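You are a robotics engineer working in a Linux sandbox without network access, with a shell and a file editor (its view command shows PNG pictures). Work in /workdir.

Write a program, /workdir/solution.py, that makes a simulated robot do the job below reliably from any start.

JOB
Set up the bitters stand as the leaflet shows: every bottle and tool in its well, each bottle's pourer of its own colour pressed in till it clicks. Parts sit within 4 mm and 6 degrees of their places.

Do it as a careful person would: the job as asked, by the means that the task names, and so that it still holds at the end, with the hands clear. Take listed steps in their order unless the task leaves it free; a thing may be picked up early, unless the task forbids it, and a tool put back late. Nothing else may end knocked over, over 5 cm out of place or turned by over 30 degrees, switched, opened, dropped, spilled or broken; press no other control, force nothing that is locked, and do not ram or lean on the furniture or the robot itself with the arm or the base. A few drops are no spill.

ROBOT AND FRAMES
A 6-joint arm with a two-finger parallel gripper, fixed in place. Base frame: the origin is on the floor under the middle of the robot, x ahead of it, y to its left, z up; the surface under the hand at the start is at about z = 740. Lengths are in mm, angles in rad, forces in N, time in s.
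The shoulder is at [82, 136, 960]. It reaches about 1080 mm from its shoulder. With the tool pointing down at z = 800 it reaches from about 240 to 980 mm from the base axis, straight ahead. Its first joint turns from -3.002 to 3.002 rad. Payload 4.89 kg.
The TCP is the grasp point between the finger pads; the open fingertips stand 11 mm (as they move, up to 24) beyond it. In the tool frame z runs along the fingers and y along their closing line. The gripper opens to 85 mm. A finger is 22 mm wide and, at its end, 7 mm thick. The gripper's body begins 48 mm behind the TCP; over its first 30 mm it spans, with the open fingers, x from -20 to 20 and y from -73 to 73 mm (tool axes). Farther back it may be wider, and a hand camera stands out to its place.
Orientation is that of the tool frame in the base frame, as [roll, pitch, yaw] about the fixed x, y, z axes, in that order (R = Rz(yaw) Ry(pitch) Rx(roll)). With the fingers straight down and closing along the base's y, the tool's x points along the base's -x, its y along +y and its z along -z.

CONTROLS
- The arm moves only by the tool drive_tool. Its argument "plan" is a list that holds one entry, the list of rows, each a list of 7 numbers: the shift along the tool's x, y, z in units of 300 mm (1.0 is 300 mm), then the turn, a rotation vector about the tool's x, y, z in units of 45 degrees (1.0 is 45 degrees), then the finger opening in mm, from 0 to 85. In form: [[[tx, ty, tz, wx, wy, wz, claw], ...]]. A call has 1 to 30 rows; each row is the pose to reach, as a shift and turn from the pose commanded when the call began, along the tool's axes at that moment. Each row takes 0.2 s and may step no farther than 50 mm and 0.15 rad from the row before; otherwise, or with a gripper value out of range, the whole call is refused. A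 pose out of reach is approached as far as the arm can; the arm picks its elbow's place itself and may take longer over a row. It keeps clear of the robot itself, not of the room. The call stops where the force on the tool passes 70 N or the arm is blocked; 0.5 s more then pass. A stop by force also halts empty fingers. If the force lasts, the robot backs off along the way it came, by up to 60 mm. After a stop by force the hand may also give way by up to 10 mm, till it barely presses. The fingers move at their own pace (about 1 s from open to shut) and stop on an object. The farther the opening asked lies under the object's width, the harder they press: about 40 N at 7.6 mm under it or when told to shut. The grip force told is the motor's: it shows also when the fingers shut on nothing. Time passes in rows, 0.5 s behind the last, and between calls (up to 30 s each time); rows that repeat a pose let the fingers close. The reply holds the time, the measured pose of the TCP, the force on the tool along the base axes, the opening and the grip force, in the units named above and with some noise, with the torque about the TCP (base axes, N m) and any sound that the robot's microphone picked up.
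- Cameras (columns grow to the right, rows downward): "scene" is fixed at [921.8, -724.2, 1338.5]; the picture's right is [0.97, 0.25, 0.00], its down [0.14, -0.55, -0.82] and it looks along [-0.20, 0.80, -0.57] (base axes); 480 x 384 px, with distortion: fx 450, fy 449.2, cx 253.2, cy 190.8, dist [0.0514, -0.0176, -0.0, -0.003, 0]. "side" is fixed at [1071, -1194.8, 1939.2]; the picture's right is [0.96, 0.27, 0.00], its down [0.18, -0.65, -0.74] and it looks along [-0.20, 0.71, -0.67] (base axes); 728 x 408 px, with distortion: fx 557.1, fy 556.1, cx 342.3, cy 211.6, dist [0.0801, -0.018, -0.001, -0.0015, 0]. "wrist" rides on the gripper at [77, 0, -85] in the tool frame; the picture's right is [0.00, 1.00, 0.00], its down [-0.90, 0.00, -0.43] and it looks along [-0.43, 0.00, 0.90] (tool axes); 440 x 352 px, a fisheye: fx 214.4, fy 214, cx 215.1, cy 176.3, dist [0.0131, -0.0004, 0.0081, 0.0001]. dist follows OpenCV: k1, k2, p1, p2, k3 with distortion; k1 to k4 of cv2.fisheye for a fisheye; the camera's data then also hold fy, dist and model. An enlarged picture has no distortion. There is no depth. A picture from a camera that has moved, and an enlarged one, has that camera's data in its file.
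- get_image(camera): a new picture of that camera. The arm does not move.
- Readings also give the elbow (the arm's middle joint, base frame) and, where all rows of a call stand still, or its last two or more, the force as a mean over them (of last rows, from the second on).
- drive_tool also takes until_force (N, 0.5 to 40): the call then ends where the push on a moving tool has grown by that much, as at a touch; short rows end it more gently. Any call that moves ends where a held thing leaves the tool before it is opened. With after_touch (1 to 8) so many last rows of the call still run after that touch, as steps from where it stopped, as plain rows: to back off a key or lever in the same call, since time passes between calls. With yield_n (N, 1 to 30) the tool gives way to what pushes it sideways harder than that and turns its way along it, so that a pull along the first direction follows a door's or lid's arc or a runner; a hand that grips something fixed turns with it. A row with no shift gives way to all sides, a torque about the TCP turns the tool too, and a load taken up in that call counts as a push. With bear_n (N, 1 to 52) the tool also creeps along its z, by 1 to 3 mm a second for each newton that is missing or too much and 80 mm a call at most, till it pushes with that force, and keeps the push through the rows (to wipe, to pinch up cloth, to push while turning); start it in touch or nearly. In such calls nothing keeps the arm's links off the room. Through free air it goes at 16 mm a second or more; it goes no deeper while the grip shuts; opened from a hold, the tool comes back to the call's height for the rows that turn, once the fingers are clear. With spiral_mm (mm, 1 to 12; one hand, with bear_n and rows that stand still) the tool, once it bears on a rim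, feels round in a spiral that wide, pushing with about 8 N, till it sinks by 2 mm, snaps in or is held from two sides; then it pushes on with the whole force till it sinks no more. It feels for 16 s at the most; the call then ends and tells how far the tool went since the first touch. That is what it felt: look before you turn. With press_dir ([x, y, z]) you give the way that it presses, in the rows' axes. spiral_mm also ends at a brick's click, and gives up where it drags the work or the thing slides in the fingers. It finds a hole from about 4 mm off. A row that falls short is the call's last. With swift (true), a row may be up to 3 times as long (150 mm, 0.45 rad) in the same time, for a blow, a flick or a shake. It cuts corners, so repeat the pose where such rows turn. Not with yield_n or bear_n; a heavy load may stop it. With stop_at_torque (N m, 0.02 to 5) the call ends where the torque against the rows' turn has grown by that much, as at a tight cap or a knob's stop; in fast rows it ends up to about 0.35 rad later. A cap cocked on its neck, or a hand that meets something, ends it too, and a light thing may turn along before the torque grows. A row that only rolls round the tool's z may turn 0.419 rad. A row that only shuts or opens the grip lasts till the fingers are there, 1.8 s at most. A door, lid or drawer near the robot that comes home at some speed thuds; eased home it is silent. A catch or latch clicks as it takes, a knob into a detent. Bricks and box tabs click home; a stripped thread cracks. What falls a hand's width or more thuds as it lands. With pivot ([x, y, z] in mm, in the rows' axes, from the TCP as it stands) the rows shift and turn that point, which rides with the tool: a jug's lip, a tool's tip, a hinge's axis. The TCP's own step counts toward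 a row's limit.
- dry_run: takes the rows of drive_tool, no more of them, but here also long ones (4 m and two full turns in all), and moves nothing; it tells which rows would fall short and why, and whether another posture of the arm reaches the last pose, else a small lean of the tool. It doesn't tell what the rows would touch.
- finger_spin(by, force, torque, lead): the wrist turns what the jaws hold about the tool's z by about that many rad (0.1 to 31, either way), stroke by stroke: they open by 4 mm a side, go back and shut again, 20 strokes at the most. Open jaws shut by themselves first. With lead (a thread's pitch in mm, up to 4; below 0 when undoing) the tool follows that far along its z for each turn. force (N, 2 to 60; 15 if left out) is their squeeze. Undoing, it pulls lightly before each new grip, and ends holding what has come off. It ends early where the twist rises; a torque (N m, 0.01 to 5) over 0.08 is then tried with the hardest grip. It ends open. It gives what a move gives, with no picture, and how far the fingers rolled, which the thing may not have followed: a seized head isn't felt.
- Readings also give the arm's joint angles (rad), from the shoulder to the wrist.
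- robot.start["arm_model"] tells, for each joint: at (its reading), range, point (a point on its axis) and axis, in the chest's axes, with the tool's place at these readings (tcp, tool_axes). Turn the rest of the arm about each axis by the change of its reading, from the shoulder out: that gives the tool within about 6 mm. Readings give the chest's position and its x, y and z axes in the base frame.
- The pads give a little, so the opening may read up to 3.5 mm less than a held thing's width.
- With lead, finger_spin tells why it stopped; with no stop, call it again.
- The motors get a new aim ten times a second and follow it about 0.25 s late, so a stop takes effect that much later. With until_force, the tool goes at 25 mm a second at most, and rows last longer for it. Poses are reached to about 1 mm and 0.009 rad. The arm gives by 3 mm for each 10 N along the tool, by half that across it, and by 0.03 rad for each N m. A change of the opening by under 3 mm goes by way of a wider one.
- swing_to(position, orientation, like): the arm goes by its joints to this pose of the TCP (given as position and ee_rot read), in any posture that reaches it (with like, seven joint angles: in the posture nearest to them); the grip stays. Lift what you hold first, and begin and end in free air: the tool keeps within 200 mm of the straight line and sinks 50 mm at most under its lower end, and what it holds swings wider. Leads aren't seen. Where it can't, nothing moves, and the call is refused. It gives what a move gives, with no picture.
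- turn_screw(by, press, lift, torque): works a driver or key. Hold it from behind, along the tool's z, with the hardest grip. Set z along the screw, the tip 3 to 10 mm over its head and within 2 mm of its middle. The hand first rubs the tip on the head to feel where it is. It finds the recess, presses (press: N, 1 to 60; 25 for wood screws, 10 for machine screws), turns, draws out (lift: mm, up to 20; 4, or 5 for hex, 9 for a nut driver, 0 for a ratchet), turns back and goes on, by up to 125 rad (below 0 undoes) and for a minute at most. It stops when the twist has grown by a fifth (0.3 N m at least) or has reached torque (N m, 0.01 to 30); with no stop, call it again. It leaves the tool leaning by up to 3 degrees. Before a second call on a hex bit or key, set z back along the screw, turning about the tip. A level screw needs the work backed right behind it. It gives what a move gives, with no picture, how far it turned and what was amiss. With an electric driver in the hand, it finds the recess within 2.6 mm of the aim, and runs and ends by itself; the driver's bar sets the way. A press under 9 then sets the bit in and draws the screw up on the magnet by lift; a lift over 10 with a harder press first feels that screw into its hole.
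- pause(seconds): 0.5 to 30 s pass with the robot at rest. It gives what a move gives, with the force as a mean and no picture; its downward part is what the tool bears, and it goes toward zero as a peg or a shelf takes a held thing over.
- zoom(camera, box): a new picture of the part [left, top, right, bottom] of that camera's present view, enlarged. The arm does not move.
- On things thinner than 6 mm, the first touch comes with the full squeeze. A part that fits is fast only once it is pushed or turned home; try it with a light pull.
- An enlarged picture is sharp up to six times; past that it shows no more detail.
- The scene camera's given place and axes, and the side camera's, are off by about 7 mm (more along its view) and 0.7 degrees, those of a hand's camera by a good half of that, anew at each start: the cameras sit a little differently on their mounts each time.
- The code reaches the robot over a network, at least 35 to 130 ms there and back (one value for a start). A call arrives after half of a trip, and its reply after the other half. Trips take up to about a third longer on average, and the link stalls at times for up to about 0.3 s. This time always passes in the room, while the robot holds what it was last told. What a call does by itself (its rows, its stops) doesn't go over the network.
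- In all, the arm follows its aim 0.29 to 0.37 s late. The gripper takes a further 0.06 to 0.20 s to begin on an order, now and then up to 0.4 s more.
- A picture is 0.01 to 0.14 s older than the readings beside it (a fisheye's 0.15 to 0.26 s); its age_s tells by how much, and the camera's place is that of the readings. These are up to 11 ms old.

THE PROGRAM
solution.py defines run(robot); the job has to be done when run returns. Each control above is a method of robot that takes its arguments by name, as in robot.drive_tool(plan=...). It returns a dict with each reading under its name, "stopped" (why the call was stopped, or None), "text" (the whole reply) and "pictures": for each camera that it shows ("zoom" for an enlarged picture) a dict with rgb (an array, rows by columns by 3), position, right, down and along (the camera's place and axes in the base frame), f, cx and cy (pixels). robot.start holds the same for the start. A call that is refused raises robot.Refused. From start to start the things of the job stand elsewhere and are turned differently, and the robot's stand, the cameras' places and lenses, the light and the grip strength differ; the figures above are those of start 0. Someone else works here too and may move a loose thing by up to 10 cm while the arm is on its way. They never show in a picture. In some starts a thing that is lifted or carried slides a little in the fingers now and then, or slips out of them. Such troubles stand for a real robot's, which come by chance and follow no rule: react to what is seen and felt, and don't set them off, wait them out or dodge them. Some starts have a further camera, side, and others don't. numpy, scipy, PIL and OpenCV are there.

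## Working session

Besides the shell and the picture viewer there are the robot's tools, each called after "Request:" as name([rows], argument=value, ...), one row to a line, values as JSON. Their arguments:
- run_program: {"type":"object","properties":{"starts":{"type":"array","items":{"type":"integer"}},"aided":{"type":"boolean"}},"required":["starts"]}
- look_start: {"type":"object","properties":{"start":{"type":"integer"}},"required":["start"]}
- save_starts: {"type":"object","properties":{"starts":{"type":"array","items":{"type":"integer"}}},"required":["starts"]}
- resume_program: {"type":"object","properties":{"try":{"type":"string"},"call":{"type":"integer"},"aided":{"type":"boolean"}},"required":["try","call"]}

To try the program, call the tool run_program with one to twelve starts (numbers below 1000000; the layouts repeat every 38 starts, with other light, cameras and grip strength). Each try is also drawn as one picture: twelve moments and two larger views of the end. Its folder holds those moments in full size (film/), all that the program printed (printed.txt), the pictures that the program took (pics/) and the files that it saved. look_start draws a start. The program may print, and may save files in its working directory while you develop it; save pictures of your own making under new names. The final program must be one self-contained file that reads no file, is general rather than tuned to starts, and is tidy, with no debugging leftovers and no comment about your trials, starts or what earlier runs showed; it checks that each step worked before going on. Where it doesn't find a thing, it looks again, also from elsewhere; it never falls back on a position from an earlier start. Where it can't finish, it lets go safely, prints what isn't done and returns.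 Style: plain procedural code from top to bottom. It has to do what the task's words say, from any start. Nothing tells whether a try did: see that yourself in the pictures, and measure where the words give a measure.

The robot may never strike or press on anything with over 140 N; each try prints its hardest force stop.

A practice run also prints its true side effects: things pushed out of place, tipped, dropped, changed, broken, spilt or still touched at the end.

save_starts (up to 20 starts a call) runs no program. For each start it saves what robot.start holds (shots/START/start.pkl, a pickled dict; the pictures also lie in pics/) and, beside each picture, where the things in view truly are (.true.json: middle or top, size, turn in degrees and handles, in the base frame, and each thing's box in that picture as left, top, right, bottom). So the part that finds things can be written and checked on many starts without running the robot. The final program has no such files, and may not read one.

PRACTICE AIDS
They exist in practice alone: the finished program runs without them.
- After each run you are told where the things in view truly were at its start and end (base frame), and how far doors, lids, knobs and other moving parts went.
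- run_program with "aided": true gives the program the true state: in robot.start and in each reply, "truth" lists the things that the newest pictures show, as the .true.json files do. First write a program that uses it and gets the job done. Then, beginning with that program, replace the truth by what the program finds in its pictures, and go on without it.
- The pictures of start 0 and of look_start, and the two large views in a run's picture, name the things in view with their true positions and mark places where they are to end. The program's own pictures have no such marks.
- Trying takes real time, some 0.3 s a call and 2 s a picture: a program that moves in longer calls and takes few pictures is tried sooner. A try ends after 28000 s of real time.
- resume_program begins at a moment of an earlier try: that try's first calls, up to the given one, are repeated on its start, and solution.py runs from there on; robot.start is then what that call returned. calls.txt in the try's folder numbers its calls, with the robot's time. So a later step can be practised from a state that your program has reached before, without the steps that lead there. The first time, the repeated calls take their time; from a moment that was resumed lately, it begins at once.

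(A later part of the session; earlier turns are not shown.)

```bash
cd /workdir && cat src/a_geometry.py && cat dev/util.py && cat dev/aid.py && cat dev/drop.py
```

```text
"""Sets up the bitters stand in the leaflet's order: bottles, pourers, tools.

Lengths are in mm and angles in rad. A pose is a 4 x 4 matrix in the base frame. A part's own frame
has its origin in the middle of its foot and z along its axis; a pourer's spout bends towards -x.
"""
import contextlib
import functools
import heapq
import itertools
from collections import Counter

import cv2
import numpy as np
from scipy import ndimage
from scipy.spatial import ConvexHull
from scipy.spatial.transform import Rotation

# ---------------------------------------------------------------- the kit

TABLE = 740.0
UP = np.array([0.0, 0.0, 1.0])
COLOURS = ("orange", "green", "purple", "blue")
TOOLS = ("thimble", "mister", "muddler")
PARTS = [c + " bottle" for c in COLOURS] + [c + " pourer" for c in COLOURS] + list(TOOLS)
ORDER = PARTS[:8] + ["muddler", "mister", "thimble"]  # the leaflet's steps

STAND_HEIGHT, WELL_FLOOR, BLOCK_HEIGHT, PLUG = 40.0, 8.0, 27.0, 18.0
WELLS = {"orange bottle": (-117, 38, 24), "green bottle": (-39, 38, 24), "purple bottle": (39, 38, 24),
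         "blue bottle": (117, 38, 24), "thimble": (-78, -45, 21), "mister": (0, -45, 17),
         "muddler": (78, -45, 13)}  # x, y and radius in the stand's frame

# The outer profile of each round part as (height, radius), and the heights of its sharp rims.
PROFILE = {
    "bottle": [(0, 22.5), (2, 22.9), (78, 22.9), (86, 21.6), (93, 19), (104, 12.6), (125, 12.5)],
    "pourer": [(0, 6.9), (5, 8.7), (18.2, 8.9), (18.3, 14.9), (29, 15), (31, 9)],
    "thimble": [(0, 19.8), (76, 19.8), (77, 19.3)],
    "mister": [(0, 15.6), (2, 16), (70, 16), (76, 11.4), (100.5, 11.4), (102, 9.6)],
    "muddler": [(0, 12), (50, 12), (74, 9.1), (126, 10.6), (133, 9), (137, 5.2)],
}
RIMS = {"bottle": (0, 104, 125), "pourer": (0, 18.3, 29), "thimble": (0, 77), "mister": (0, 76, 102),
        "muddler": (0, 137)}
MIDDLE = {"bottle": 50, "pourer": 23.5, "thimble": 38.5, "mister": 90, "muddler": 68.5}  # of the coloured piece
SPOUT = np.array([(0, 30, 4.8), (0, 46.5, 4.2), (-3.7, 57, 3.2), (-9, 64.4, 2.65)])  # x, z, radius

# The same parts as stacked cylinders (bottom, top, radius), for clearance and for lines of sight.
STACK = {
    "bottle": [(0, 87, 23), (87, 100, 19), (100, 125, 12.5)],
    "pourer": [(0, 18, 8.7), (18, 29, 15)],
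    "thimble": [(0, 77, 20)],
    "mister": [(0, 75, 16), (75, 102, 11.4)],
    "muddler": [(0, 62, 12), (62, 137, 10.5)],
}


# ---------------------------------------------------------------- poses and solids

def kind_of(name):
    return name.split()[-1]


def unit(v):
    v = np.asarray(v, float)
    return v / (np.linalg.norm(v, axis=-1, keepdims=True) + 1e-12)


def wrap(angle):
    return (angle + np.pi) % (2 * np.pi) - np.pi


def pose(place=(0, 0, 0), turn=(0, 0, 0)):
    """A pose from a place and a rotation matrix or rotation vector."""
    T = np.eye(4)
    T[:3, :3] = turn if np.ndim(turn) == 2 else Rotation.from_rotvec(turn).as_matrix()
    T[:3, 3] = place
    return T


def shifted(T, by):
    return pose(T[:3, 3] + by, T[:3, :3])


def apply(T, points):
    return np.asarray(points, float) @ T[:3, :3].T + T[:3, 3]


def inverse(T):
    return pose(-T[:3, :3].T @ T[:3, 3], T[:3, :3].T)


def heading(T):
    return np.arctan2(T[1, 0], T[0, 0])


def lean(T):
    return np.arccos(np.clip(T[2, 2], -1, 1))


def turn_between(a, b):
    """The shortest rotation vector that takes the direction a to b."""
    normal = np.cross(a, b)
    size = np.linalg.norm(normal)
    return (normal / size if size > 1e-9 else np.array([1.0, 0, 0])) * np.arctan2(size, np.dot(a, b))


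def box(middle, half, turn=(0, 0, 0)):
    return "box", pose(middle, turn), np.array(half, float)


def rod(a, b, radius):
    a, b = np.array(a, float), np.array(b, float)
    half = np.array([radius, radius, np.linalg.norm(b - a) / 2])
    return "rod", pose((a + b) / 2, turn_between(UP, unit(b - a))), half


def moved(T, solids):
    return [(shape, T @ own, half) for shape, own, half in solids]


def solids_of(name, T):
    kind = kind_of(name)
    if kind == "stand":
        own = [box((0, 0, STAND_HEIGHT / 2), (155, 80, STAND_HEIGHT / 2))]
    elif kind == "block":
        own = [box((0, 0, BLOCK_HEIGHT / 2), (60, 60, BLOCK_HEIGHT / 2))]
    elif kind == "leaflet":
        own = [box((0, -26, 132), (210, 2.5, 150), (-0.49, 0, 0)), box((0, 0, 1.5), (210, 96.5, 1.5))]
    else:
        own = [rod((0, 0, low), (0, 0, high), radius) for low, high, radius in STACK[kind]]
        if kind == "pourer":
            own += [rod((a[0], 0, a[1]), (b[0], 0, b[1]), a[2]) for a, b in zip(SPOUT, SPOUT[1:])]
    return moved(T, own)


def solids_but(world, *left_out):
    return [s for name, T in world.items() if name not in left_out for s in solids_of(name, T)]


def distance(solid, points):
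    """How far each point is outside the solid (below 0: inside)."""
    shape, T, half = solid
    p = np.abs((points - T[:3, 3]) @ T[:3, :3])
    q = p - half if shape == "box" else np.stack([np.hypot(p[:, 0], p[:, 1]) - half[0], p[:, 2] - half[2]], 1)
    return np.sqrt((np.maximum(q, 0) ** 2).sum(1)) + np.minimum(q.max(1), 0)


def first_hit(solids, eye, points):
    """Where the sight line to each point first meets a solid: 0 at the eye, 1 at the point, inf if never."""
    first, lines = np.full(len(points), np.inf), points - eye
    ways = unit(lines)
    for shape, T, half in solids:
        to = T[:3, 3] - eye
        near = np.flatnonzero(ways @ to > np.sqrt(to @ to - half @ half) if to @ to > half @ half else first > 0)
        if not len(near):
            continue
        o, d = -to @ T[:3, :3], lines[near] @ T[:3, :3] + 1e-9
        middle, spread = -o / d, np.abs(half / d)
        enter, leave = (middle - spread).max(1), (middle + spread).min(1)
        if shape == "rod":
            a, b = d[:, 0] ** 2 + d[:, 1] ** 2, d[:, :2] @ o[:2]
            root = np.sqrt(np.maximum(b * b - a * (o[:2] @ o[:2] - half[0] ** 2), 0))
            enter, leave = np.maximum(enter, (-b - root) / a), np.minimum(leave, (-b + root) / a)
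        first[near] = np.where((enter < leave) & (enter > 0), np.minimum(first[near], enter), first[near])
    return first


def skin(solid, spacing):
    """Points on the surface of a solid."""
    shape, T, half = solid
    steps = [np.linspace(-h, h, int(np.ceil(2 * h / spacing)) + 1) for h in half]
    if shape == "box":
        p = np.stack(np.meshgrid(*steps), -1).reshape(-1, 3)
        return apply(T, p[(np.abs(p) > half - 1e-6).any(1)])
    rings = [(half[0], z) for z in steps[2]]
    rings += [(r, z) for r in np.arange(half[0] - spacing, 0, -spacing) for z in (-half[2], half[2])]
    p = [(r * np.cos(a), r * np.sin(a), z) for r, z in rings
         for a in np.linspace(0, 2 * np.pi, max(8, int(2 * np.pi * r / spacing)), endpoint=False)]
    return apply(T, p)


# ---------------------------------------------------------------- the hand

def tip_reach(opening):
    """How far the fingertips stand beyond the TCP: their links swing on an arc."""
    return np.sqrt(57.5 ** 2 - (opening / 2 - 5.7) ** 2) - 33


def hand_solids(opening):
    """The gripper with its camera, in the tool frame; the two pads come first."""
    tip, y = tip_reach(opening), opening / 2
    swing = np.arctan2(37, 44) - np.arcsin((y - 5.7) / 57.5)
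    knuckle, heel = np.array([y + 7.5, tip - 44.5]), np.array([y + 25.5, tip - 51])
    crank = np.array([30.6, -83.5]) + 31.7 * np.array([np.cos(swing - 0.12), np.sin(swing - 0.12)])
    links = [((y + 8, tip - 24), knuckle, 11, 5), (knuckle, heel, 13.5, 6), (heel, crank, 13.5, 6),
             ((13.2, -77.5), knuckle, 19.5, 6), ((30.6, -83.5), crank, 12, 6)]
    solids = [box((0, side * (y + 3.75), tip - 18.75), (11, 3.75, 18.75)) for side in (-1, 1)]
    for side in (-1, 1):
        for a, b, width, thick in links:
            a, b = np.array([0, side * a[0], a[1]]), np.array([0, side * b[0], b[1]])
            half = (width, thick, np.linalg.norm(b - a) / 2 + thick * 0.8)
            solids.append(box((a + b) / 2, half, turn_between(UP, unit(b - a))))
    return solids + [box((0, 0, -80), (22, 38, 16)), rod((0, 0, -88), (0, 0, -150), 39),
                     box((-39, 0, -97), (12, 18, 19)), rod((30, 0, -115), (80, 0, -100), 8),
                     box((83, 0, -98), (13, 13, 12), (0, -0.445, 0))]


@functools.cache
def hand_skin(opening):
    solids = hand_solids(opening)
    return np.vstack([skin(s, 4) for s in solids[:2]] + [skin(s, 9) for s in solids[2:]])


def tool_pose(place, yaw, tilt=0.0):
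    """Fingers down and closing level, the camera on the side of yaw; tilt swings the body to that side."""
    c, s = np.cos(yaw), np.sin(yaw)
    return pose(place, np.array([[c, s, 0], [s, -c, 0], [0, 0, -1]])) @ pose(turn=(0, -tilt, 0))


# ---------------------------------------------------------------- the arm

SHOULDER = np.array([60.0, 0.0, 960.0])
UPPER_ARM, FOREARM, SIDE_STEP, WRIST_STEP, HAND = 425.0, 392.0, 134.0, 100.0, 242.1


def arm_points(q):
    """Elbow, the two wrist centres, the arm's side direction and the tool's pose for the angles
    (base, shoulder, elbow, slope of the wrist link, wrist, roll)."""
    out, side = np.array([np.cos(q[0]), np.sin(q[0]), 0]), np.array([-np.sin(q[0]), np.cos(q[0]), 0])
    elbow = SHOULDER + SIDE_STEP * side + UPPER_ARM * (np.sin(q[1]) * out + np.cos(q[1]) * UP)
    inner = elbow + FOREARM * (np.sin(q[1] + q[2]) * out + np.cos(q[1] + q[2]) * UP)
    link = np.cos(q[3]) * out + np.sin(q[3]) * UP
    outer = inner + WRIST_STEP * link
    z = np.cos(q[4]) * side + np.sin(q[4]) * np.cross(side, link)
    x = -np.cos(q[5]) * link - np.sin(q[5]) * np.cross(z, link)
    return elbow, inner, outer, side, pose(outer + HAND * z, np.c_[x, np.cross(z, x), z])


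def angles_for(T, spare=0.0):
    """The angles of arm_points that reach a pose with room to spare, or None."""
    x, z = T[:3, 0], T[:3, 2]
    outer = T[:3, 3] - HAND * z - SHOULDER
    if np.hypot(outer[0], outer[1]) < 200 + 40 * spare:
        return None
    base = np.arctan2(outer[1], outer[0]) - np.arcsin(SIDE_STEP / np.hypot(outer[0], outer[1]))
    out, side = np.array([np.cos(base), np.sin(base), 0]), np.array([-np.sin(base), np.cos(base), 0])
    link = unit(np.cross(z, side))
    inner = outer - WRIST_STEP * link
    r, h = inner @ out, inner[2]
    bend = np.arccos(np.clip((r * r + h * h - UPPER_ARM ** 2 - FOREARM ** 2) / (2 * UPPER_ARM * FOREARM), -1, 1))
    shoulder = np.arctan2(r, h) - np.arctan2(FOREARM * np.sin(bend), UPPER_ARM + FOREARM * np.cos(bend))
    q = np.array([base, shoulder, bend, np.arctan2(link[2], link @ out), np.arccos(z @ side),
                  np.arctan2(np.cross(x, link) @ z, -link @ x)])
    fits = (0.15 + 0.15 * spare < bend < 2.6 - 0.1 * spare and abs(q[3]) < 1.4 - 0.1 * spare
            and abs(q[4] - np.pi / 2) < 1.2 - 0.1 * spare and abs(q[5]) < 3.04 - 0.06 * spare)
    return q if fits else None


def roll_at(T):
    q = angles_for(T)
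    return 0.0 if q is None else q[5]


def arm_solids(q):
    elbow, inner, outer, side, T = arm_points(q)
    link, z = unit(outer - inner), T[:3, 2]
    return [rod(outer - 60 * z, outer + 95 * z, 45), rod(inner - 60 * link, outer, 45),
            rod(inner - 190 * side, inner, 45), rod(elbow - 127 * side, inner - 127 * side, 50),
            rod(SHOULDER + SIDE_STEP * side, elbow, 62)]


def clearance(T, points, solids, limit=40.0, table=True):
    """The least distance, up to limit, between points that ride with the tool and the solids or the table."""
    points = apply(T, points)
    low, high = points.min(0), points.max(0)
    least = min(limit, low[2] - TABLE + 6) if table else limit
    for solid in solids:
        span = np.abs(solid[1][:3, :3]) @ solid[2] + least
        near = (np.abs(points - solid[1][:3, 3]) < span).all(1) if (
            (solid[1][:3, 3] - span < high) & (solid[1][:3, 3] + span > low)).all() else None
        if near is not None and near.any():
            least = min(least, distance(solid, points[near]).min())
        if least < 0:
            break
    return least


def arm_is_clear(q, solids):
    """Whether the wrist and forearm keep well off the solids and the table."""
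    for _, T, half in arm_solids(q)[:4]:
        spine = T[:3, 3] + np.linspace(-1, 1, int(half[2] / 12))[:, None] * (half[2] - 15) * T[:3, 2]
        if spine[:, 2].min() < TABLE + half[0] + 20:
            return False
        if clearance(np.eye(4), spine, solids, half[0] + 20) < half[0] + 18:
            return False
    return True
import glob, pickle, sys, time, json
def load(files=None):
    src=''.join(open(f).read() for f in sorted(glob.glob('/workdir/src/[a-y]_*.py')))
    import os
    if not os.path.exists('/workdir/dev/_all.py') or open('/workdir/dev/_all.py').read()!=src: open('/workdir/dev/_all.py','w').write(src)
load()
from _all import *
import _all
np.set_printoptions(precision=2,suppress=True,linewidth=200)
def oldview(p,mounts):
    v=dict(p); v['camera']=p['cam']; v['given']=camera_pose(p); v['pose']=v['given']@mounts[p['cam']]
    v['lab']=cv2.cvtColor(p['rgb'].astype(np.float32)/255,cv2.COLOR_RGB2Lab)
    v['robot']=moved(pose(p['p'],p['R']),hand_solids(p['width'])[:-2 if p['cam']=='wrist' else None]); return v
NAMES={'bitters stand':'stand','thimble measure':'thimble','citrus mister':'mister','wooden muddler':'muddler','bitters leaflet':'leaflet','pourer block':'block'}
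def tname(n): return NAMES.get(n,n.replace('small ',''))
def tpose(t):
    return pose([*t['centre'][:2],t['foot_top_z'][0]],(0,0,np.radians(t['yaw'])))
def dots(im,view,P,col=(0,255,255),sc=1):
    for u in project(view,P):
        x,y=int(round((u[0]+.5)*sc-.5)),int(round((u[1]+.5)*sc-.5))
        if 0<=x<im.shape[1]-1 and 0<=y<im.shape[0]-1: im[y:y+2,x:x+2]=col
    return im
def bgr(view,sc=1): return cv2.resize(view['rgb'][...,::-1].copy(),None,fx=sc,fy=sc,interpolation=cv2.INTER_CUBIC)
def draw(im,view,name,T,col=(0,255,255),sc=1,spout=True):
    P,_=outline(name,apply(inverse(T),view['pose'][:3,3]),spout); return dots(im,view,apply(T,P),col,sc)
def wire(im,view,solids,col=(0,255,255),sc=1):
    for s in solids:
        u=project(view,skin(s,6)); u=u[u[:,0]>-9000]
        if len(u)>2: cv2.polylines(im,[cv2.convexHull(((u+.5)*sc-.5).round().astype(np.int32))],True,col,1)
    return im
sys.path.insert(0,'/workdir')
from mont import montage
def lastrun(k=-1): return sorted(glob.glob('/workdir/runs/*'))[k]
DATA=sorted(glob.glob('/workdir/runs/00[89]_*'),key=lambda d:int(d.split('start')[1]))
def getlog(d):
    D=pickle.load(open(d+'/log.pkl','rb'))
    for v in D['log']:
        v['lab']=cv2.cvtColor(v['rgb'].astype(np.float32)/255,cv2.COLOR_RGB2Lab)
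        if 'mounts' in D: v['pose']=v['given']@D['mounts'][v['camera']]
    D['truth']=D['log'][-1]['truth']; D['W']={n:true_pose(t) for n,t in D['truth'].items()}; D['n']=int(d.split('start')[1])
    return D
def true_pose(t):
    T=pose((0,0,0),(0,0,np.radians(t['yaw']))); T[:3,3]=np.array(t['centre'])-[0,0,t['size'][2]/2]
    if not t['tilt']: T[2,3]=t['foot_top_z'][0]
    return T
def startviews(n):
    S=pickle.load(open(f'/workdir/shots/{n}/start.pkl','rb'))
    class R: start=S
    job=begin(R); T={}
    for f in glob.glob(f'/workdir/shots/{n}/pics/*.true.json')+glob.glob(f'/workdir/shots/{n}/*.true.json'):
        J=json.load(open(f))
        for t in (J if isinstance(J,list) else J.get('things',[])): T[tname(t['name'])]=t
    return job,[make_view(job,c,p) for c,p in S['pictures'].items()],T
def perr(A,B,sym=2*np.pi):
    d=A[:3,3]-B[:3,3]; return f'({d[0]:.1f},{d[1]:.1f},{np.degrees((heading(A)-heading(B)+sym/2)%sym-sym/2):.1f})'
PAL=np.array([(0,110,255),(0,0,255),(120,170,200),(0,230,230),(0,200,0),(255,60,0),(200,0,160),(255,255,255),(70,0,0),(0,0,0)],np.float32)
def shadeim(v):
    s=v['shades']; w=s.copy(); w[...,-1]=0; w[...,2]*=1-w[...,3]; t=w.sum(-1,keepdims=True)
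    return ((w@PAL+np.maximum(1-t,0)*110)/np.maximum(t,1)).astype(np.uint8)
COL={'orange':(0,120,255),'green':(0,170,0),'purple':(200,0,160),'blue':(255,80,0),'thimble':(60,90,180),'mister':(0,200,220),'muddler':(20,50,100),'stand':(90,150,200),'block':(150,150,150),'leaflet':(0,0,0)}
def topview(W,c,span=130,px=450,extra=()):
    im=np.full((px,px,3),255,np.uint8); R=inverse(pose(c,W['stand'][:3,:3])); k=px/2/span
    def poly(s,col):
        p=apply(R,skin(s,5)); cv2.polylines(im,[cv2.convexHull((np.c_[p[:,0],-p[:,1]]*k+px/2).astype(np.int32))],True,col,1)
    for n,T in W.items():
        for s in solids_of(n,T): poly(s,COL[n.split()[0]])
    for s in extra: poly(s,(0,0,255))
    b=apply(R,(0,0,740)); b=unit(b[:2]*[1,-1]); cv2.arrowedLine(im,(40,40),tuple((40+35*b).astype(int)),(0,0,0),2)
    return im
def runlog(d):
    if not d.startswith('/'): d=sorted(glob.glob('/workdir/runs/'+d+'*'))[0]
    return pickle.load(open(d+'/log.pkl','rb'))
def full(e):
    v=dict(e); v['rgb']=cv2.imdecode(e['png'],1); v['lab']=cv2.cvtColor(v['rgb'].astype(np.float32)/255,cv2.COLOR_RGB2Lab)
    return sort_colours(v,v['world'])
def at(L,*calls): return [full(e) for e in L if e['call'] in calls]
def sheet(ims,name,h=420,cols=4):
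    ims=[cv2.resize(im,None,fx=h/max(im.shape[:2]),fy=h/max(im.shape[:2]),interpolation=cv2.INTER_AREA) for im in ims]
    out=np.zeros((h*((len(ims)+cols-1)//cols),h*min(cols,len(ims)),3),np.uint8)
    for k,im in enumerate(ims): out[k//cols*h:k//cols*h+im.shape[0],k%cols*h:k%cols*h+im.shape[1]]=im
    cv2.imwrite('/workdir/v/'+name+'.png',out)
import re
def cases(pat,kinds=('measure','fit_held'),only=None):
    for d in sorted(glob.glob('/workdir/runs/'+pat)):
        L=runlog(d); by={e['call']:e for e in L}; hist={}
        greys={c:np.median([table_grey(full(e),e['world']) for e in [e for e in L if e['camera']==c and e['call']>19 and 'model' in e][:4]],0) for c in ('wrist',)}
        for l in open(d+'/trace.txt'):
            m=re.match(r'\[(\d+) .*?\] (measure|fit_held) (\d)v ([\d.]+) ([a-z ]+?) \[',l)
            if not m: continue
            c,k,nv,q,n=int(m[1]),m[2],int(m[3]),float(m[4]),m[5]
            if c not in by or by[c]['camera']!='wrist' or 'model' in by[c]: continue
            if k=='measure': hist.setdefault(n,[]).append(c); cs=hist[n][-nv:]
            else: cs=[c]
            if k not in kinds or (only and only not in n): continue
            for x in cs: by[x].setdefault('usual grey',greys['wrist'])
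            yield dict(tag=f"{d.split('start')[1]}:{c}",kind=k,name=n,views=[full(by[x]) for x in cs],world=by[c]['world'],truth=by[c]['truth'][n],old=q,pinch=by[c]['pinch'],tcp=by[c]['tcp'])
def judge(n,T,t):
    e=apply(T,(0,0,t['size'][2]/2))-t['centre']; ye=np.degrees(wrap(heading(T)-np.radians(t['yaw']))) if 'pourer' in n else 0
    return e,np.degrees(lean(T))-t['tilt'],ye
def first_survey(d):
    L=runlog(d); c0=int(re.search(r'\[(\d+) [^\n]*locate_fixed leaflet',open(d+'/trace.txt').read())[1]); later=[e for e in L if e['call']>c0]
    M={c:inverse(e['given'])@e['pose'] for c in('wrist','scene') for e in [e for e in later if e['camera']==c][:1]}
    W={'stand':later[0]['world']['stand']}
    V=[sort_colours(dict(full(e),pose=e['given']@M[e['camera']]),W) for e in L if e['call']<=c0 and e['camera'] in M]
    T=dict(L[-1]['truth']); T.update([e for e in L if e['call']<=c0][-1]['truth'])
    return V,W,T


# ---- development only
import pickle, time as _time, traceback as _tb
_N={'bitters stand':'stand','thimble measure':'thimble','citrus mister':'mister','wooden muddler':'muddler','bitters leaflet':'leaflet','pourer block':'block'}
LOG=[]; TRUTH={}; JOB={}; CALLS=[0]
def _note(r):
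    if 't' in r: JOB['reply']=r
    for t in r.get('truth') or []:
        n=_N.get(t['name'],t['name'].replace('small ',''))
        if n in PARTS or n in ('stand','block','leaflet'): TRUTH[n]=t
    return r
class Spy:
    def __init__(s,r): s.r=r; s.start=_note(r.start); s.Refused=r.Refused
    def __getattr__(s,k):
        f=getattr(s.r,k)
        def g(**kw):
            CALLS[0]+=1
            try: r=_note(f(**kw))
            except s.Refused as e: _say('REFUSED',k,e); raise
            if k=='drive_tool':
                h=[x for x in r['text'].splitlines() if x.startswith('heard')]
                if r['stopped'] or h: _say('   ~',str(r['stopped'])[:60],h,np.round(r['position'],1),r['force'],'w',r['gripper_width'])
            return r
        return g
_F=open('trace.txt','w'); _T0=_time.time()
def _say(*a):
    print(f"[{CALLS[0]} {JOB['reply']['t']:.0f}s r{_time.time()-_T0:.0f}]",*a,file=_F,flush=True)
def _err(n,T):
    s=f"{n} {T[:3,3].round(1)} lean {np.degrees(lean(T)):.1f} yaw {np.degrees(heading(T)):.0f}"
    if n in TRUTH:
        t=TRUTH[n]; s+=f" err {(apply(T,(0,0,t['size'][2]/2))-t['centre']).round(1)} tilt {t['tilt']}"+(f" yaw {t['yaw']}" if 'pourer' in n else '')
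    return s
def _wrap(name,after=None,before=None):
    f=globals()[name]
    def g(*a,**k):
        if before: _say(name,'>',before(*a))
        try: r=f(*a,**k)
        except Exception:
            if name in('set_up','review'): _say(_tb.format_exc())
            raise
        if after:
            m=after(r,*a)
            if m is not None: _say(name,m)
        return r
    globals()[name]=g
def _keep(r,job,camera,*a):
    for v in r:
        d={k:x for k,x in v.items() if k not in('lab','shades','rgb')}; d['png']=cv2.imencode('.png',v['rgb'])[1]
        LOG.append(dict(d,call=CALLS[0],truth=dict(TRUTH),world=dict(job['world']),held=job['held'],pinch=job.get('pinch'),width=job['width']))
np.set_printoptions(suppress=True,linewidth=200)
_wrap('begin',lambda r,*a:JOB.update(job=r))
_wrap('look',_keep)
_wrap('calibrate',lambda r,*a:f"{_err('stand',r[0])} { {k:round(float(v),2) for k,v in r[1].items()} }")
_wrap('locate_fixed',lambda r,n,*a:f"{_err(n,r[0])} {r[1]:.2f}")
_wrap('search_parts',lambda r,names,v,w,*a:''.join(f"\n      {r[n]:.2f} {_err(n,w[n]) if n in w else n}" for n in r))
_wrap('stand_has_moved',lambda r,*a:r or None)
_wrap('check_parts',lambda r,*a:r or None)
_wrap('measure',lambda r,n,p,v,w:None if len(v)>4 or any('model' in x for x in v) else f"{len(v)}v {r[0]:.2f} {_err(n,r[1])}")
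_wrap('fit_held',lambda r,n,v,w,*a:f"{len(v)}v {r[0]:.2f} {_err(n,r[1])} change {(r[1]-w[n])[:3,3].round(1)}")
_wrap('grip',lambda r,job,n,p:f"{r} w{job['width']} tcp err {(job['tcp']-p[1])[:3,3].round(1)}",lambda job,n,p:f"{n} cost {p[0]:.1f} w{p[2]} open {p[3]} tilt {180-np.degrees(lean(p[1])):.0f}")
_wrap('lower',lambda r,job,seat,*a:f"left {r:.1f} xy {(job['tcp']@job['in_hand']-seat)[:2,3].round(1)} F {job['force']} M {JOB['reply'].get('ft_torque')}")
_wrap('travel',lambda r,job,g:None if r else 'short' if job['held'] else 'FAILED')
_wrap('low_route',lambda r,job,g:'NONE' if r is None else f"{len(r)} top {max((T@job['in_hand'])[2,3] for T in r)-TABLE:.0f}")
_wrap('carry',lambda r,*a:'NONE' if r is None else r[:3,3].round(1))
for _n in ('search_again','search_elsewhere','make_room','twist_and_press','fetch','examine'): _wrap(_n,None,lambda job,n,*a:n)
for _n in ('put_back','review'): _wrap(_n,None,lambda job:'')
for _n in ('set_up','confirm_seated'): _wrap(_n,lambda r,job,n:f"{n} {r}")
_run=run
def run(robot):
    try: _run(Spy(robot))
    except Exception: _say(_tb.format_exc()); print(_tb.format_exc()[-600:])
    _say('END'); print('calls',CALLS[0],'pictures',len(LOG),'real',round(_time.time()-_T0))
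    pickle.dump(LOG,open('log.pkl','wb'))

# ---- development only: lets parts fall to practise the recovery
_carry=carry; _DROP={}
def carry(job,seats,depth):
    if not _DROP:
        rng=np.random.default_rng(int(abs(job['world']['stand'][0,3])*1000)); _DROP['rng']=rng
        _DROP['todo']={PARTS[rng.integers(4)],TOOLS[rng.integers(3)],PARTS[4+rng.integers(4)]}
    n,rng=job['held'],_DROP['rng']
    if n in _DROP['todo'] and job['width']>3:
        _DROP['todo'].discard(n)
        seat=plan_release(n,job['in_hand'],job['width'],seats(),job['world'],job['tcp'],1.6)[1]
        path=low_route(job,shifted(seat,(depth+22)*UP)@inverse(job['in_hand'])) if seat is not None else None
        if path:
            f=rng.uniform(0.1,0.95)
            drive(job,path[:max(1,int(f*len(path)))],step=23,rest=1)
            _say('LETTING FALL',n,round(f,2),(job['tcp']@job['in_hand'])[:3,3].round())
            set_claw(job,job['width']+12); set_claw(job,0)
            if job['width']<3: return None
    return _carry(job,seats,depth)
```

```bash
cd /workdir && ls runs/021_start1910/pics | grep png | awk -F_ '$1>=160 && $1<=262' | tr '\n' ' '; cat runs/021_start1910/pics/173_zoom.json 2>/dev/null | head -50
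```

```text
168_zoom.png 172_zoom.png 173_wrist.png 187_zoom.png 190_wrist.png 191_scene.png 192_zoom.png 200_zoom.png 203_zoom.png 206_zoom.png 207_wrist.png 224_wrist.png 225_scene.png 227_wrist.png 229_wrist.png 232_wrist.png 233_scene.png 235_wrist.png 236_scene.png 237_zoom.png 240_wrist.png 241_zoom.png 244_wrist.png 245_zoom.png 249_wrist.png 250_zoom.png 252_wrist.png 253_scene.png 256_wrist.png 258_wrist.png 260_wrist.png 261_scene.png 
```

```bash
cd /workdir && python3 - <<'E'
import glob,cv2,numpy as np,json
d='runs/021_start1910/pics/'
fs=[f for f in sorted(glob.glob(d+'*.png')) if 187<=int(f.split('/')[-1].split('_')[0])<=250]
ims=[]
for f in fs:
    im=cv2.imread(f); s=330/max(im.shape[:2]); im=cv2.resize(im,None,fx=s,fy=s,interpolation=cv2.INTER_AREA)
    c=np.zeros((330,330,3),np.uint8); c[:im.shape[0],:im.shape[1]]=im
    cv2.putText(c,f.split('/')[-1][:-4],(4,16),0,0.55,(0,255,255),1); ims.append(c)
while len(ims)%5: ims.append(np.zeros_like(ims[0]))
cv2.imwrite('v/f1910.png',np.vstack([np.hstack(ims[i:i+5]) for i in range(0,len(ims),5)]))
print(len(fs))
E
```

```text
23
```

View /workdir/v/f1910.png

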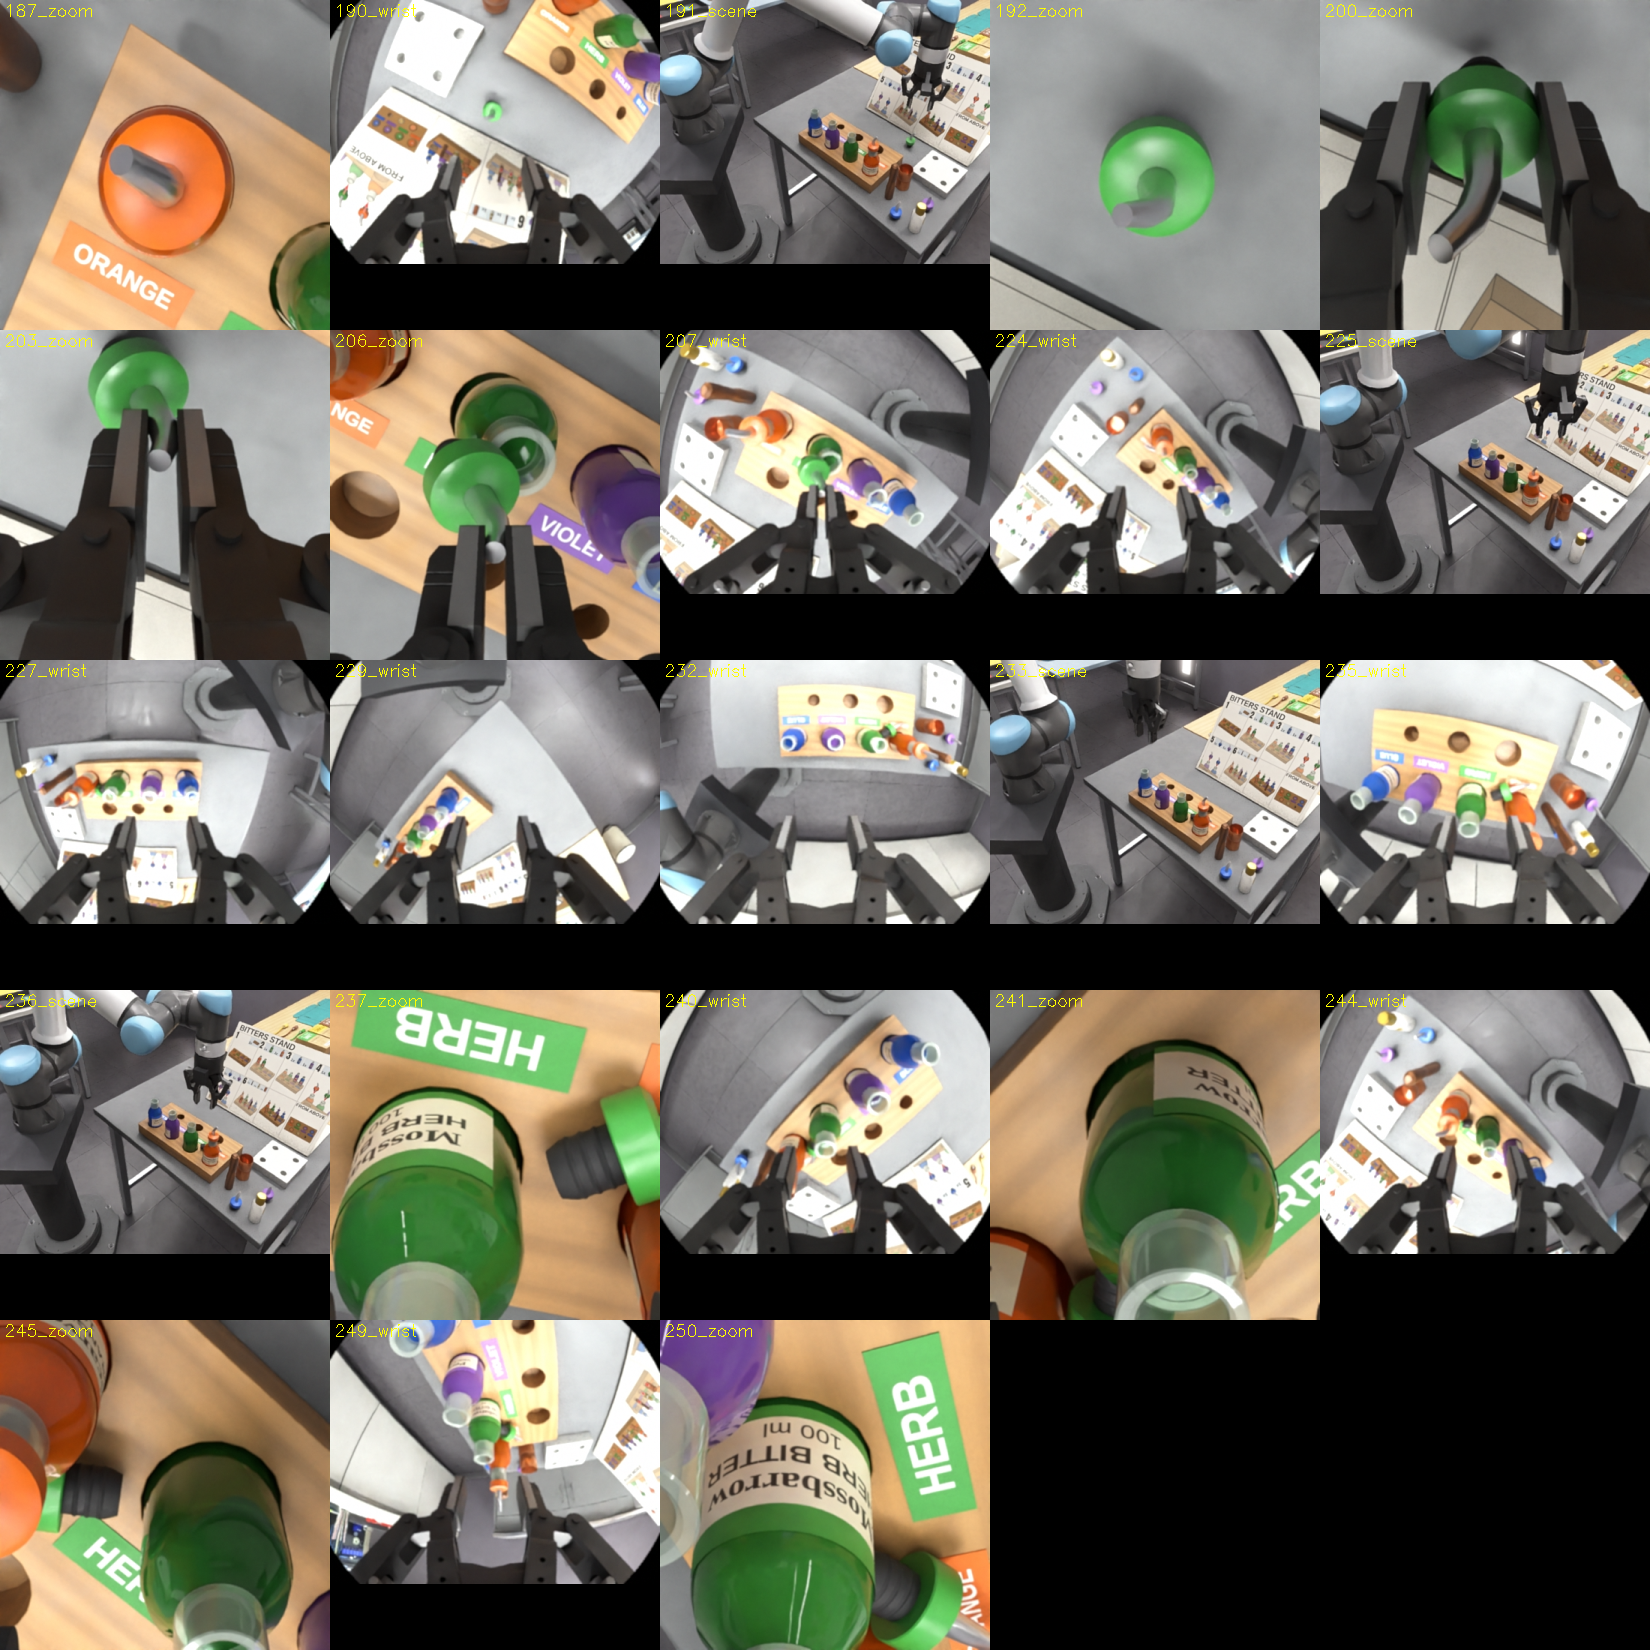

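```bash
cd /workdir && cp -r src dev/src_021 && cp solution.py dev/solution_021.py && cat src/c_colours.py | sed -n 1,268p
```

```text
# ---------------------------------------------------------------- finding things by colour

HUES = {"orange": (4, 25, 0.3), "vivid": (4, 27, 0.68), "wood": (25, 64, 0.17), "gold": (37, 58, 0.42),
        "green": (70, 140, 0.2), "blue": (207, 240, 0.24), "purple": (252, 296, 0.2)}  # degrees, least saturation
SHADES = tuple(HUES) + ("white", "black", "any")


def ramp(values, low, high):
    return np.clip((values - low) / (high - low), 0, 1)


def grid(xs, ys, z):
    return np.stack(np.meshgrid(xs, ys, [z], indexing="ij"), -1).reshape(-1, 3).astype(float)


def in_sight(view, points, solids):
    """The points' pixels, and which of them the view shows."""
    pixels = project(view, points)
    seen = in_frame(view, pixels)
    if view.get("model") == "fisheye":
        seen &= np.linalg.norm(pixels - [view["cx"], view["cy"]], axis=1) < 1.05 * view["f"]
    seen[seen] = first_hit(solids + view["robot"], view["pose"][:3, 3], points[seen]) > 0.995
    return pixels, seen


def table_grey(view, world):
    """The bare table's colour in a view, which is the reference for its cast and brightness."""
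    tones = view["rgb"][::6, ::6].reshape(-1, 3)
    if "stand" in world:
        points = apply(world["stand"], grid(np.arange(-400, 400, 7), np.arange(-260, 260, 7), 0.5))
        points = points[np.min([distance(solids_of(name, T)[0], points) for name, T in world.items()], 0) < 70]
        pixels, seen = in_sight(view, points, solids_but(world))
        if seen.sum() > 40:
            tones = sample(view["rgb"], pixels[seen])
        elif view.get("usual grey") is not None:
            return view["usual grey"]
    tones = tones[tones.min(1) >= min(25, np.median(tones.min(1)))] + 1.0
    cast = np.median(tones / tones[:, 1:2], 0)
    plain = np.abs(tones / tones[:, 1:2] - cast).max(1)
    return np.clip(cast, 0.8, 1.3) * np.percentile(tones[plain <= np.percentile(plain, 70), 1], 55)


def sort_colours(view, world):
    """Gives the view a map of how much each pixel has of each of SHADES."""
    grey = table_grey(view, world)
    hue, saturation, value = cv2.split(cv2.cvtColor((view["rgb"] / grey).astype(np.float32), cv2.COLOR_RGB2HSV))
    burnt = ramp(view["rgb"][..., 0].astype(np.float32), 235, 252)
    hue -= burnt * (hue < 120) * (7 + np.maximum(hue - 60, 0))  # where red is burnt out, things look too green
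    maps = [ramp(hue, low - 2, low + 2) * ramp(-hue, -high - 2, -high + 2) * ramp(saturation - least, -0.07, 0.05)
            * ramp(value, 0.2, 0.3) for low, high, least in HUES.values()]
    room = np.clip(255 / grey[1] - 1, 0.04, 0.26)
    maps.append(ramp(view["rgb"][..., 1] / grey[1], 1 + 0.35 * room, 1 + 0.85 * room) * ramp(-saturation, -0.24, -0.16))
    view["shades"] = np.stack(maps + [ramp(-value, -0.5, -0.3), np.ones_like(value)], -1).astype(np.float32)
    return view


def shades_at(views, points, solids):
    """The mean of SHADES at each point over the views that show it."""
    total, count = np.zeros((len(points), len(SHADES)), np.float32), np.full(len(points), 0.3)
    for view in views:
        pixels, seen = in_sight(view, points, solids)
        total[seen] += sample(view["shades"], pixels[seen])
        count += seen
    return total / count[:, None]


def marks_of(name):
    """What shows where on a fixed thing: a list of (points in its own frame, shade, weight)."""
    def ring(x, y, z):
        return joined(border(x, y, z, 20))[0]
    if name == "stand":
        labels = [(grid(WELLS[colour + " bottle"][0] + np.arange(-24, 25, 12), (-8, 4), STAND_HEIGHT), colour, 0.2)
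                  for colour in COLOURS[1:]]
        return labels + [(ring(147, 72, STAND_HEIGHT), "wood", 0.7), (ring(165, 90, STAND_HEIGHT), "wood", -0.7)]
    if name == "block":
        return [(np.vstack([ring(54, 54, BLOCK_HEIGHT), ring(15, 15, BLOCK_HEIGHT)]), "white", 1.0),
                (ring(68, 68, BLOCK_HEIGHT), "white", -0.8), (grid((-35, 35), (-35, 35), BLOCK_HEIGHT), "white", -0.3)]
    face = solids_of(name, np.eye(4))[0][1] @ pose((0, -3, 0), (np.pi / 2, 0, 0))
    inside = np.vstack([grid(np.arange(-200, 201, 40), (-142, -120, 125), 0), grid((-200, 200), (-70, 0, 70), 0)])
    outside = np.vstack([grid(np.arange(-200, 201, 40), [162], 0), grid((-222, 222), (-140, -70, 0, 70, 140), 0)])
    return [(apply(face, inside), "white", 1.0), (apply(face, inside), "wood", 0.5),
            (apply(face, outside), "white", -0.5), (grid(np.arange(-200, 201, 40), [-108], 0), "white", -0.6)]


def climb(score, T, moves, rounds=4):
    """Improves a pose by trying the moves (functions of a pose and a step) with ever smaller steps."""
    best = score(T)
    for step in 0.5 ** np.arange(rounds):
        for _ in range(6):
            before = best
            for move in moves:
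                for trial in (move(T, step), move(T, -step)):
                    value = score(trial)
                    if value > best:
                        best, T = value, trial
                        break
            if best == before:
                break
    return best, T


def slide(way):
    return lambda T, step: shifted(T, step * np.array(way, float))


def swivel(turn, height=0.0):
    """A move that turns a thing about a point of its axis; turn is in the base frame."""
    def move(T, step):
        pivot = apply(T, (0, 0, height))
        return pose(pivot, step * np.array(turn, float)) @ pose(-pivot) @ T
    return move


def find_fixed(name, views, solids, middle, span):
    """Yields places of the stand, the block or the leaflet near middle as (score, pose), the likeliest first."""
    marks, cell = marks_of(name), 12.0 if name == "leaflet" else 6.0
    edge = int(max(np.linalg.norm(points[:, :2], axis=1).max() for points, _, _ in marks) / cell) + 2
    steps = np.arange(-int(span / cell) - edge, int(span / cell) + edge + 1) * cell
    size, layers, options = len(steps) - 2 * edge, {}, []
    for z in {round(z) for points, _, _ in marks for z in points[:, 2]}:
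        layer = shades_at(views, grid(middle[0] + steps, middle[1] + steps, TABLE + z + 1), solids)
        layers[z] = layer.T.reshape(-1, len(steps), len(steps)).copy()
    for yaw in np.arange(0, 2 * np.pi, 0.09):
        votes = np.zeros((size, size), np.float32)
        for points, shade, weight in marks:
            for x, y, z in apply(pose(turn=(0, 0, yaw)), points):
                i, j = edge + round(x / cell), edge + round(y / cell)
                votes += layers[round(z)][SHADES.index(shade), i:i + size, j:j + size] * (weight / len(points))
        peaks = np.argwhere(votes == ndimage.maximum_filter(votes, 15))
        for i, j in peaks[np.argsort(-votes[tuple(peaks.T)])[:4]]:
            options.append((votes[i, j], (middle[0] + steps[edge + i], middle[1] + steps[edge + j], TABLE), yaw))
    options.sort(reverse=True)
    while options:
        _, place, yaw = options[0]
        yield climb(lambda T: fixed_score(name, T, views, solids), pose(place, (0, 0, yaw)),
                    [slide((4, 0, 0)), slide((0, 4, 0)), swivel((0, 0, 0.03))], rounds=2)
        options = [(vote, other, turn) for vote, other, turn in options
                   if np.linalg.norm(np.subtract(other, place)) > 60 or name != "block" and abs(wrap(turn - yaw)) > 0.4]


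def fixed_score(name, T, views, solids):
    """How well the colours in the views match the marks of a fixed thing at a pose."""
    marks = marks_of(name)
    shades = shades_at(views, apply(T, np.vstack([points for points, _, _ in marks])) + UP, solids)
    pieces = np.split(shades, np.cumsum([len(points) for points, _, _ in marks])[:-1])
    return sum(weight * piece[:, SHADES.index(shade)].mean() for piece, (_, shade, weight) in zip(pieces, marks))


def shades_of(name):
    """The shade of each piece of a part's STACK, and which piece is the telling one."""
    colour = name.split()[0]
    return {"bottle": ([colour, colour], 0), "pourer": (["black", colour], 1), "thimble": (["orange"], 0),
            "mister": (["white", "gold"], 1), "muddler": (["orange", "orange"], 0)}[kind_of(name)]


def middle_of(name, T):
    return apply(T, (0, 0, MIDDLE[kind_of(name)]))


def lookalikes(name, shade, world):
    """The solids of other things that show a shade too."""
    labels = [box((WELLS[shade + " bottle"][0], -2, STAND_HEIGHT), (34, 13, 1))] if shade in COLOURS else []
    names = [other for other in world if other != name and (
        other == "leaflet" or (other, shade) == ("block", "white") or other in PARTS and shade in shades_of(other)[0])]
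    return moved(world["stand"], labels) + [solid for other in names for solid in solids_of(other, world[other])]


@functools.cache
def rims_of(kind):
    """Points on the two rims of each of a part's cylinders."""
    ring = np.array([(np.cos(a), np.sin(a), z) for z in (-1, 1) for a in np.arange(16) * np.pi / 8])
    return np.array([apply(T, ring * half) for _, T, half in solids_of(kind, np.eye(4))])


def likeness(name, middle, views, world, size=56):
    """Returns a function that tells, from 0 to 1, how well the part at a pose near middle accounts for the
    colours in the views; it gives NaN where they would hardly show it."""
    (shades, telling), rims = shades_of(name), rims_of(kind_of(name))
    cell = 2 * {"pourer": 38, "thimble": 66, "mister": 110}.get(kind_of(name), 95) / size
    steps = (np.arange(size) - size / 2) * cell
    others, wood, frames, tables = solids_but(world, name), solids_of("stand", world["stand"]), [], []
    alike = {shade: lookalikes(name, shade, world) for shade in shades}
    in_neck = kind_of(name) == "pourer" and middle[2] > TABLE + 110
    for view in views:
        eye = view["pose"][:3, 3]
        facing = pose(eye, turn_between(UP, unit(middle - eye))) @ np.diag([1, 1, np.linalg.norm(middle - eye), 1])
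        points = apply(facing, grid(steps, steps, 1))
        pixels, seen = in_sight(view, points, others)
        if seen.sum() < 50:
            continue
        found = dict(zip(SHADES, sample(view["shades"], pixels).T))
        glare = np.maximum(found["wood"], found["white"])
        table = np.zeros((len(rims) + 1, len(points), 3), np.float32)  # by cylinder: hits, what is due, area
        for piece, shade in enumerate(shades):
            fresh = np.isinf(first_hit(alike[shade], eye, points))
            hit = found[shade] * (0.6 + 0.4 * found["vivid"] if name == "orange bottle" else 1)
            worth = np.where(fresh | in_neck, 1, 0.1)
            due = np.maximum(found[shade], 1 - 0.7 * glare) - (1 - worth) * found[shade]
            weight = 1 if shade == shades[telling] else 0 if in_neck else 0.4
            table[piece] = weight * np.c_[hit * worth, due, np.ones(len(points))]
            if piece == telling:
                clean = shade not in ("orange", "gold") or np.isinf(first_hit(wood, eye, points))
                table[-1, :, 1] = 0.6 * found[shade] * fresh * clean
        frames.append(np.linalg.inv(facing))
        tables.append(table * seen[:, None])
    if not tables:
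        return lambda T: np.nan
    frames, tables, heights = np.array(frames), np.concatenate(tables, 1), rims[..., 2].mean(1)
    eyes = np.linalg.inv(frames)[:, :3, 3]

    def score(T):
        p = apply(T, rims.reshape(-1, 3)) @ frames[:, :3, :3].transpose(0, 2, 1) + frames[:, None, :3, 3]
        corners = (p[..., 1::-1] / p[..., 2:] / cell + size / 2).reshape(len(frames), len(rims), -1, 2)
        corners = np.ascontiguousarray(np.clip(corners, -500, 500) * 16, np.int32)
        labels = np.full((len(frames), size, size), len(rims), np.uint8)
        for label, outlines, level in zip(labels, corners, (eyes - T[:3, 3]) @ T[:3, 2]):
            for piece in np.argsort(-np.abs(heights - level)):
                cv2.fillConvexPoly(label, cv2.convexHull(outlines[piece]), int(piece), shift=4)
        hits, due, area = tables[labels.ravel(), np.arange(labels.size)].sum(0)
        return hits / max(due, 0.4 * area) if area > 60 else np.nan
    return score


def floor_under(world, place):
    """The height of the stand, the block or the table at a place."""
    for name, height in (("stand", STAND_HEIGHT), ("block", BLOCK_HEIGHT)):
        if name in world and distance(solids_of(name, world[name])[0], np.array([[*place[:2], TABLE + 9]]))[0] < 0:
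            return TABLE + height
    return TABLE


def standing(name, place, world, yaw=0.0):
    """The pose of a part that stands at a place: on whatever is there, or in the hole or neck that is there."""
    sockets = [(apply(world["stand"], (x, y, WELL_FLOOR)), radius - STACK[kind_of(name)][0][2] + 5)
               for x, y, radius in WELLS.values() if radius > STACK[kind_of(name)][0][2]]
    if kind_of(name) == "pourer":
        sockets = [(apply(T, (0, 0, 125 - PLUG)), 7) for other, T in world.items()
                   if kind_of(other) == "bottle" and lean(T) < 0.1] + sockets
        if "block" in world:
            sockets += [(hole, 9) for hole in apply(world["block"], grid((-35, 35), (-35, 35), BLOCK_HEIGHT - PLUG))]
    heights = [socket[2] for socket, reach in sockets if np.linalg.norm(socket[:2] - place[:2]) < reach]
    return pose((place[0], place[1], (heights + [floor_under(world, place)])[0]), (0, 0, yaw))


def depth_in_floor(name, T, world):
    """How far a part's lowest point lies under the top of the stand, the block or the table there."""
    down = unit(T[:3, 2] * T[2, 2] - UP)
    rims = [apply(T, height * UP) + radius * down for height, radius in PROFILE[kind_of(name)]]
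    lowest = min(rims, key=lambda point: point[2])
    return floor_under(world, lowest) - lowest[2]


def fallen(name, place, world):
    """Poses of a part with its middle over a place: first those that lean on an edge, last those that lie flat."""
    kind, poses = kind_of(name), []
    widest, length = max(radius for _, _, radius in STACK[kind]), STACK[kind][-1][1]
    rests = [(0.65, 22), (1.17, 16), (1.75, 15)] if kind == "pourer" else [
        (0.7, None), (1.15, None), (2.0, None), (2.4, None), (np.pi / 2, widest)]  # tilt, height of the middle
    for (tilt, height), yaw in itertools.product(rests, np.arange(12) * np.pi / 6):
        T = pose((place[0], place[1], 0), (0, 0, yaw)) @ pose(turn=(0, tilt, 0)) @ pose(-MIDDLE[kind] * UP)
        low, high = sorted(apply(T, [(0, 0, 0), length * UP]), key=lambda end: end[2])
        if height:
            poses.append(shifted(T, (floor_under(world, place) + height) * UP))
        elif floor_under(world, high + 25 * unit(high - low)) > floor_under(world, low):
            poses.append(shifted(T, (floor_under(world, low) + widest * np.sin(tilt) - low[2]) * UP))
    return poses
```

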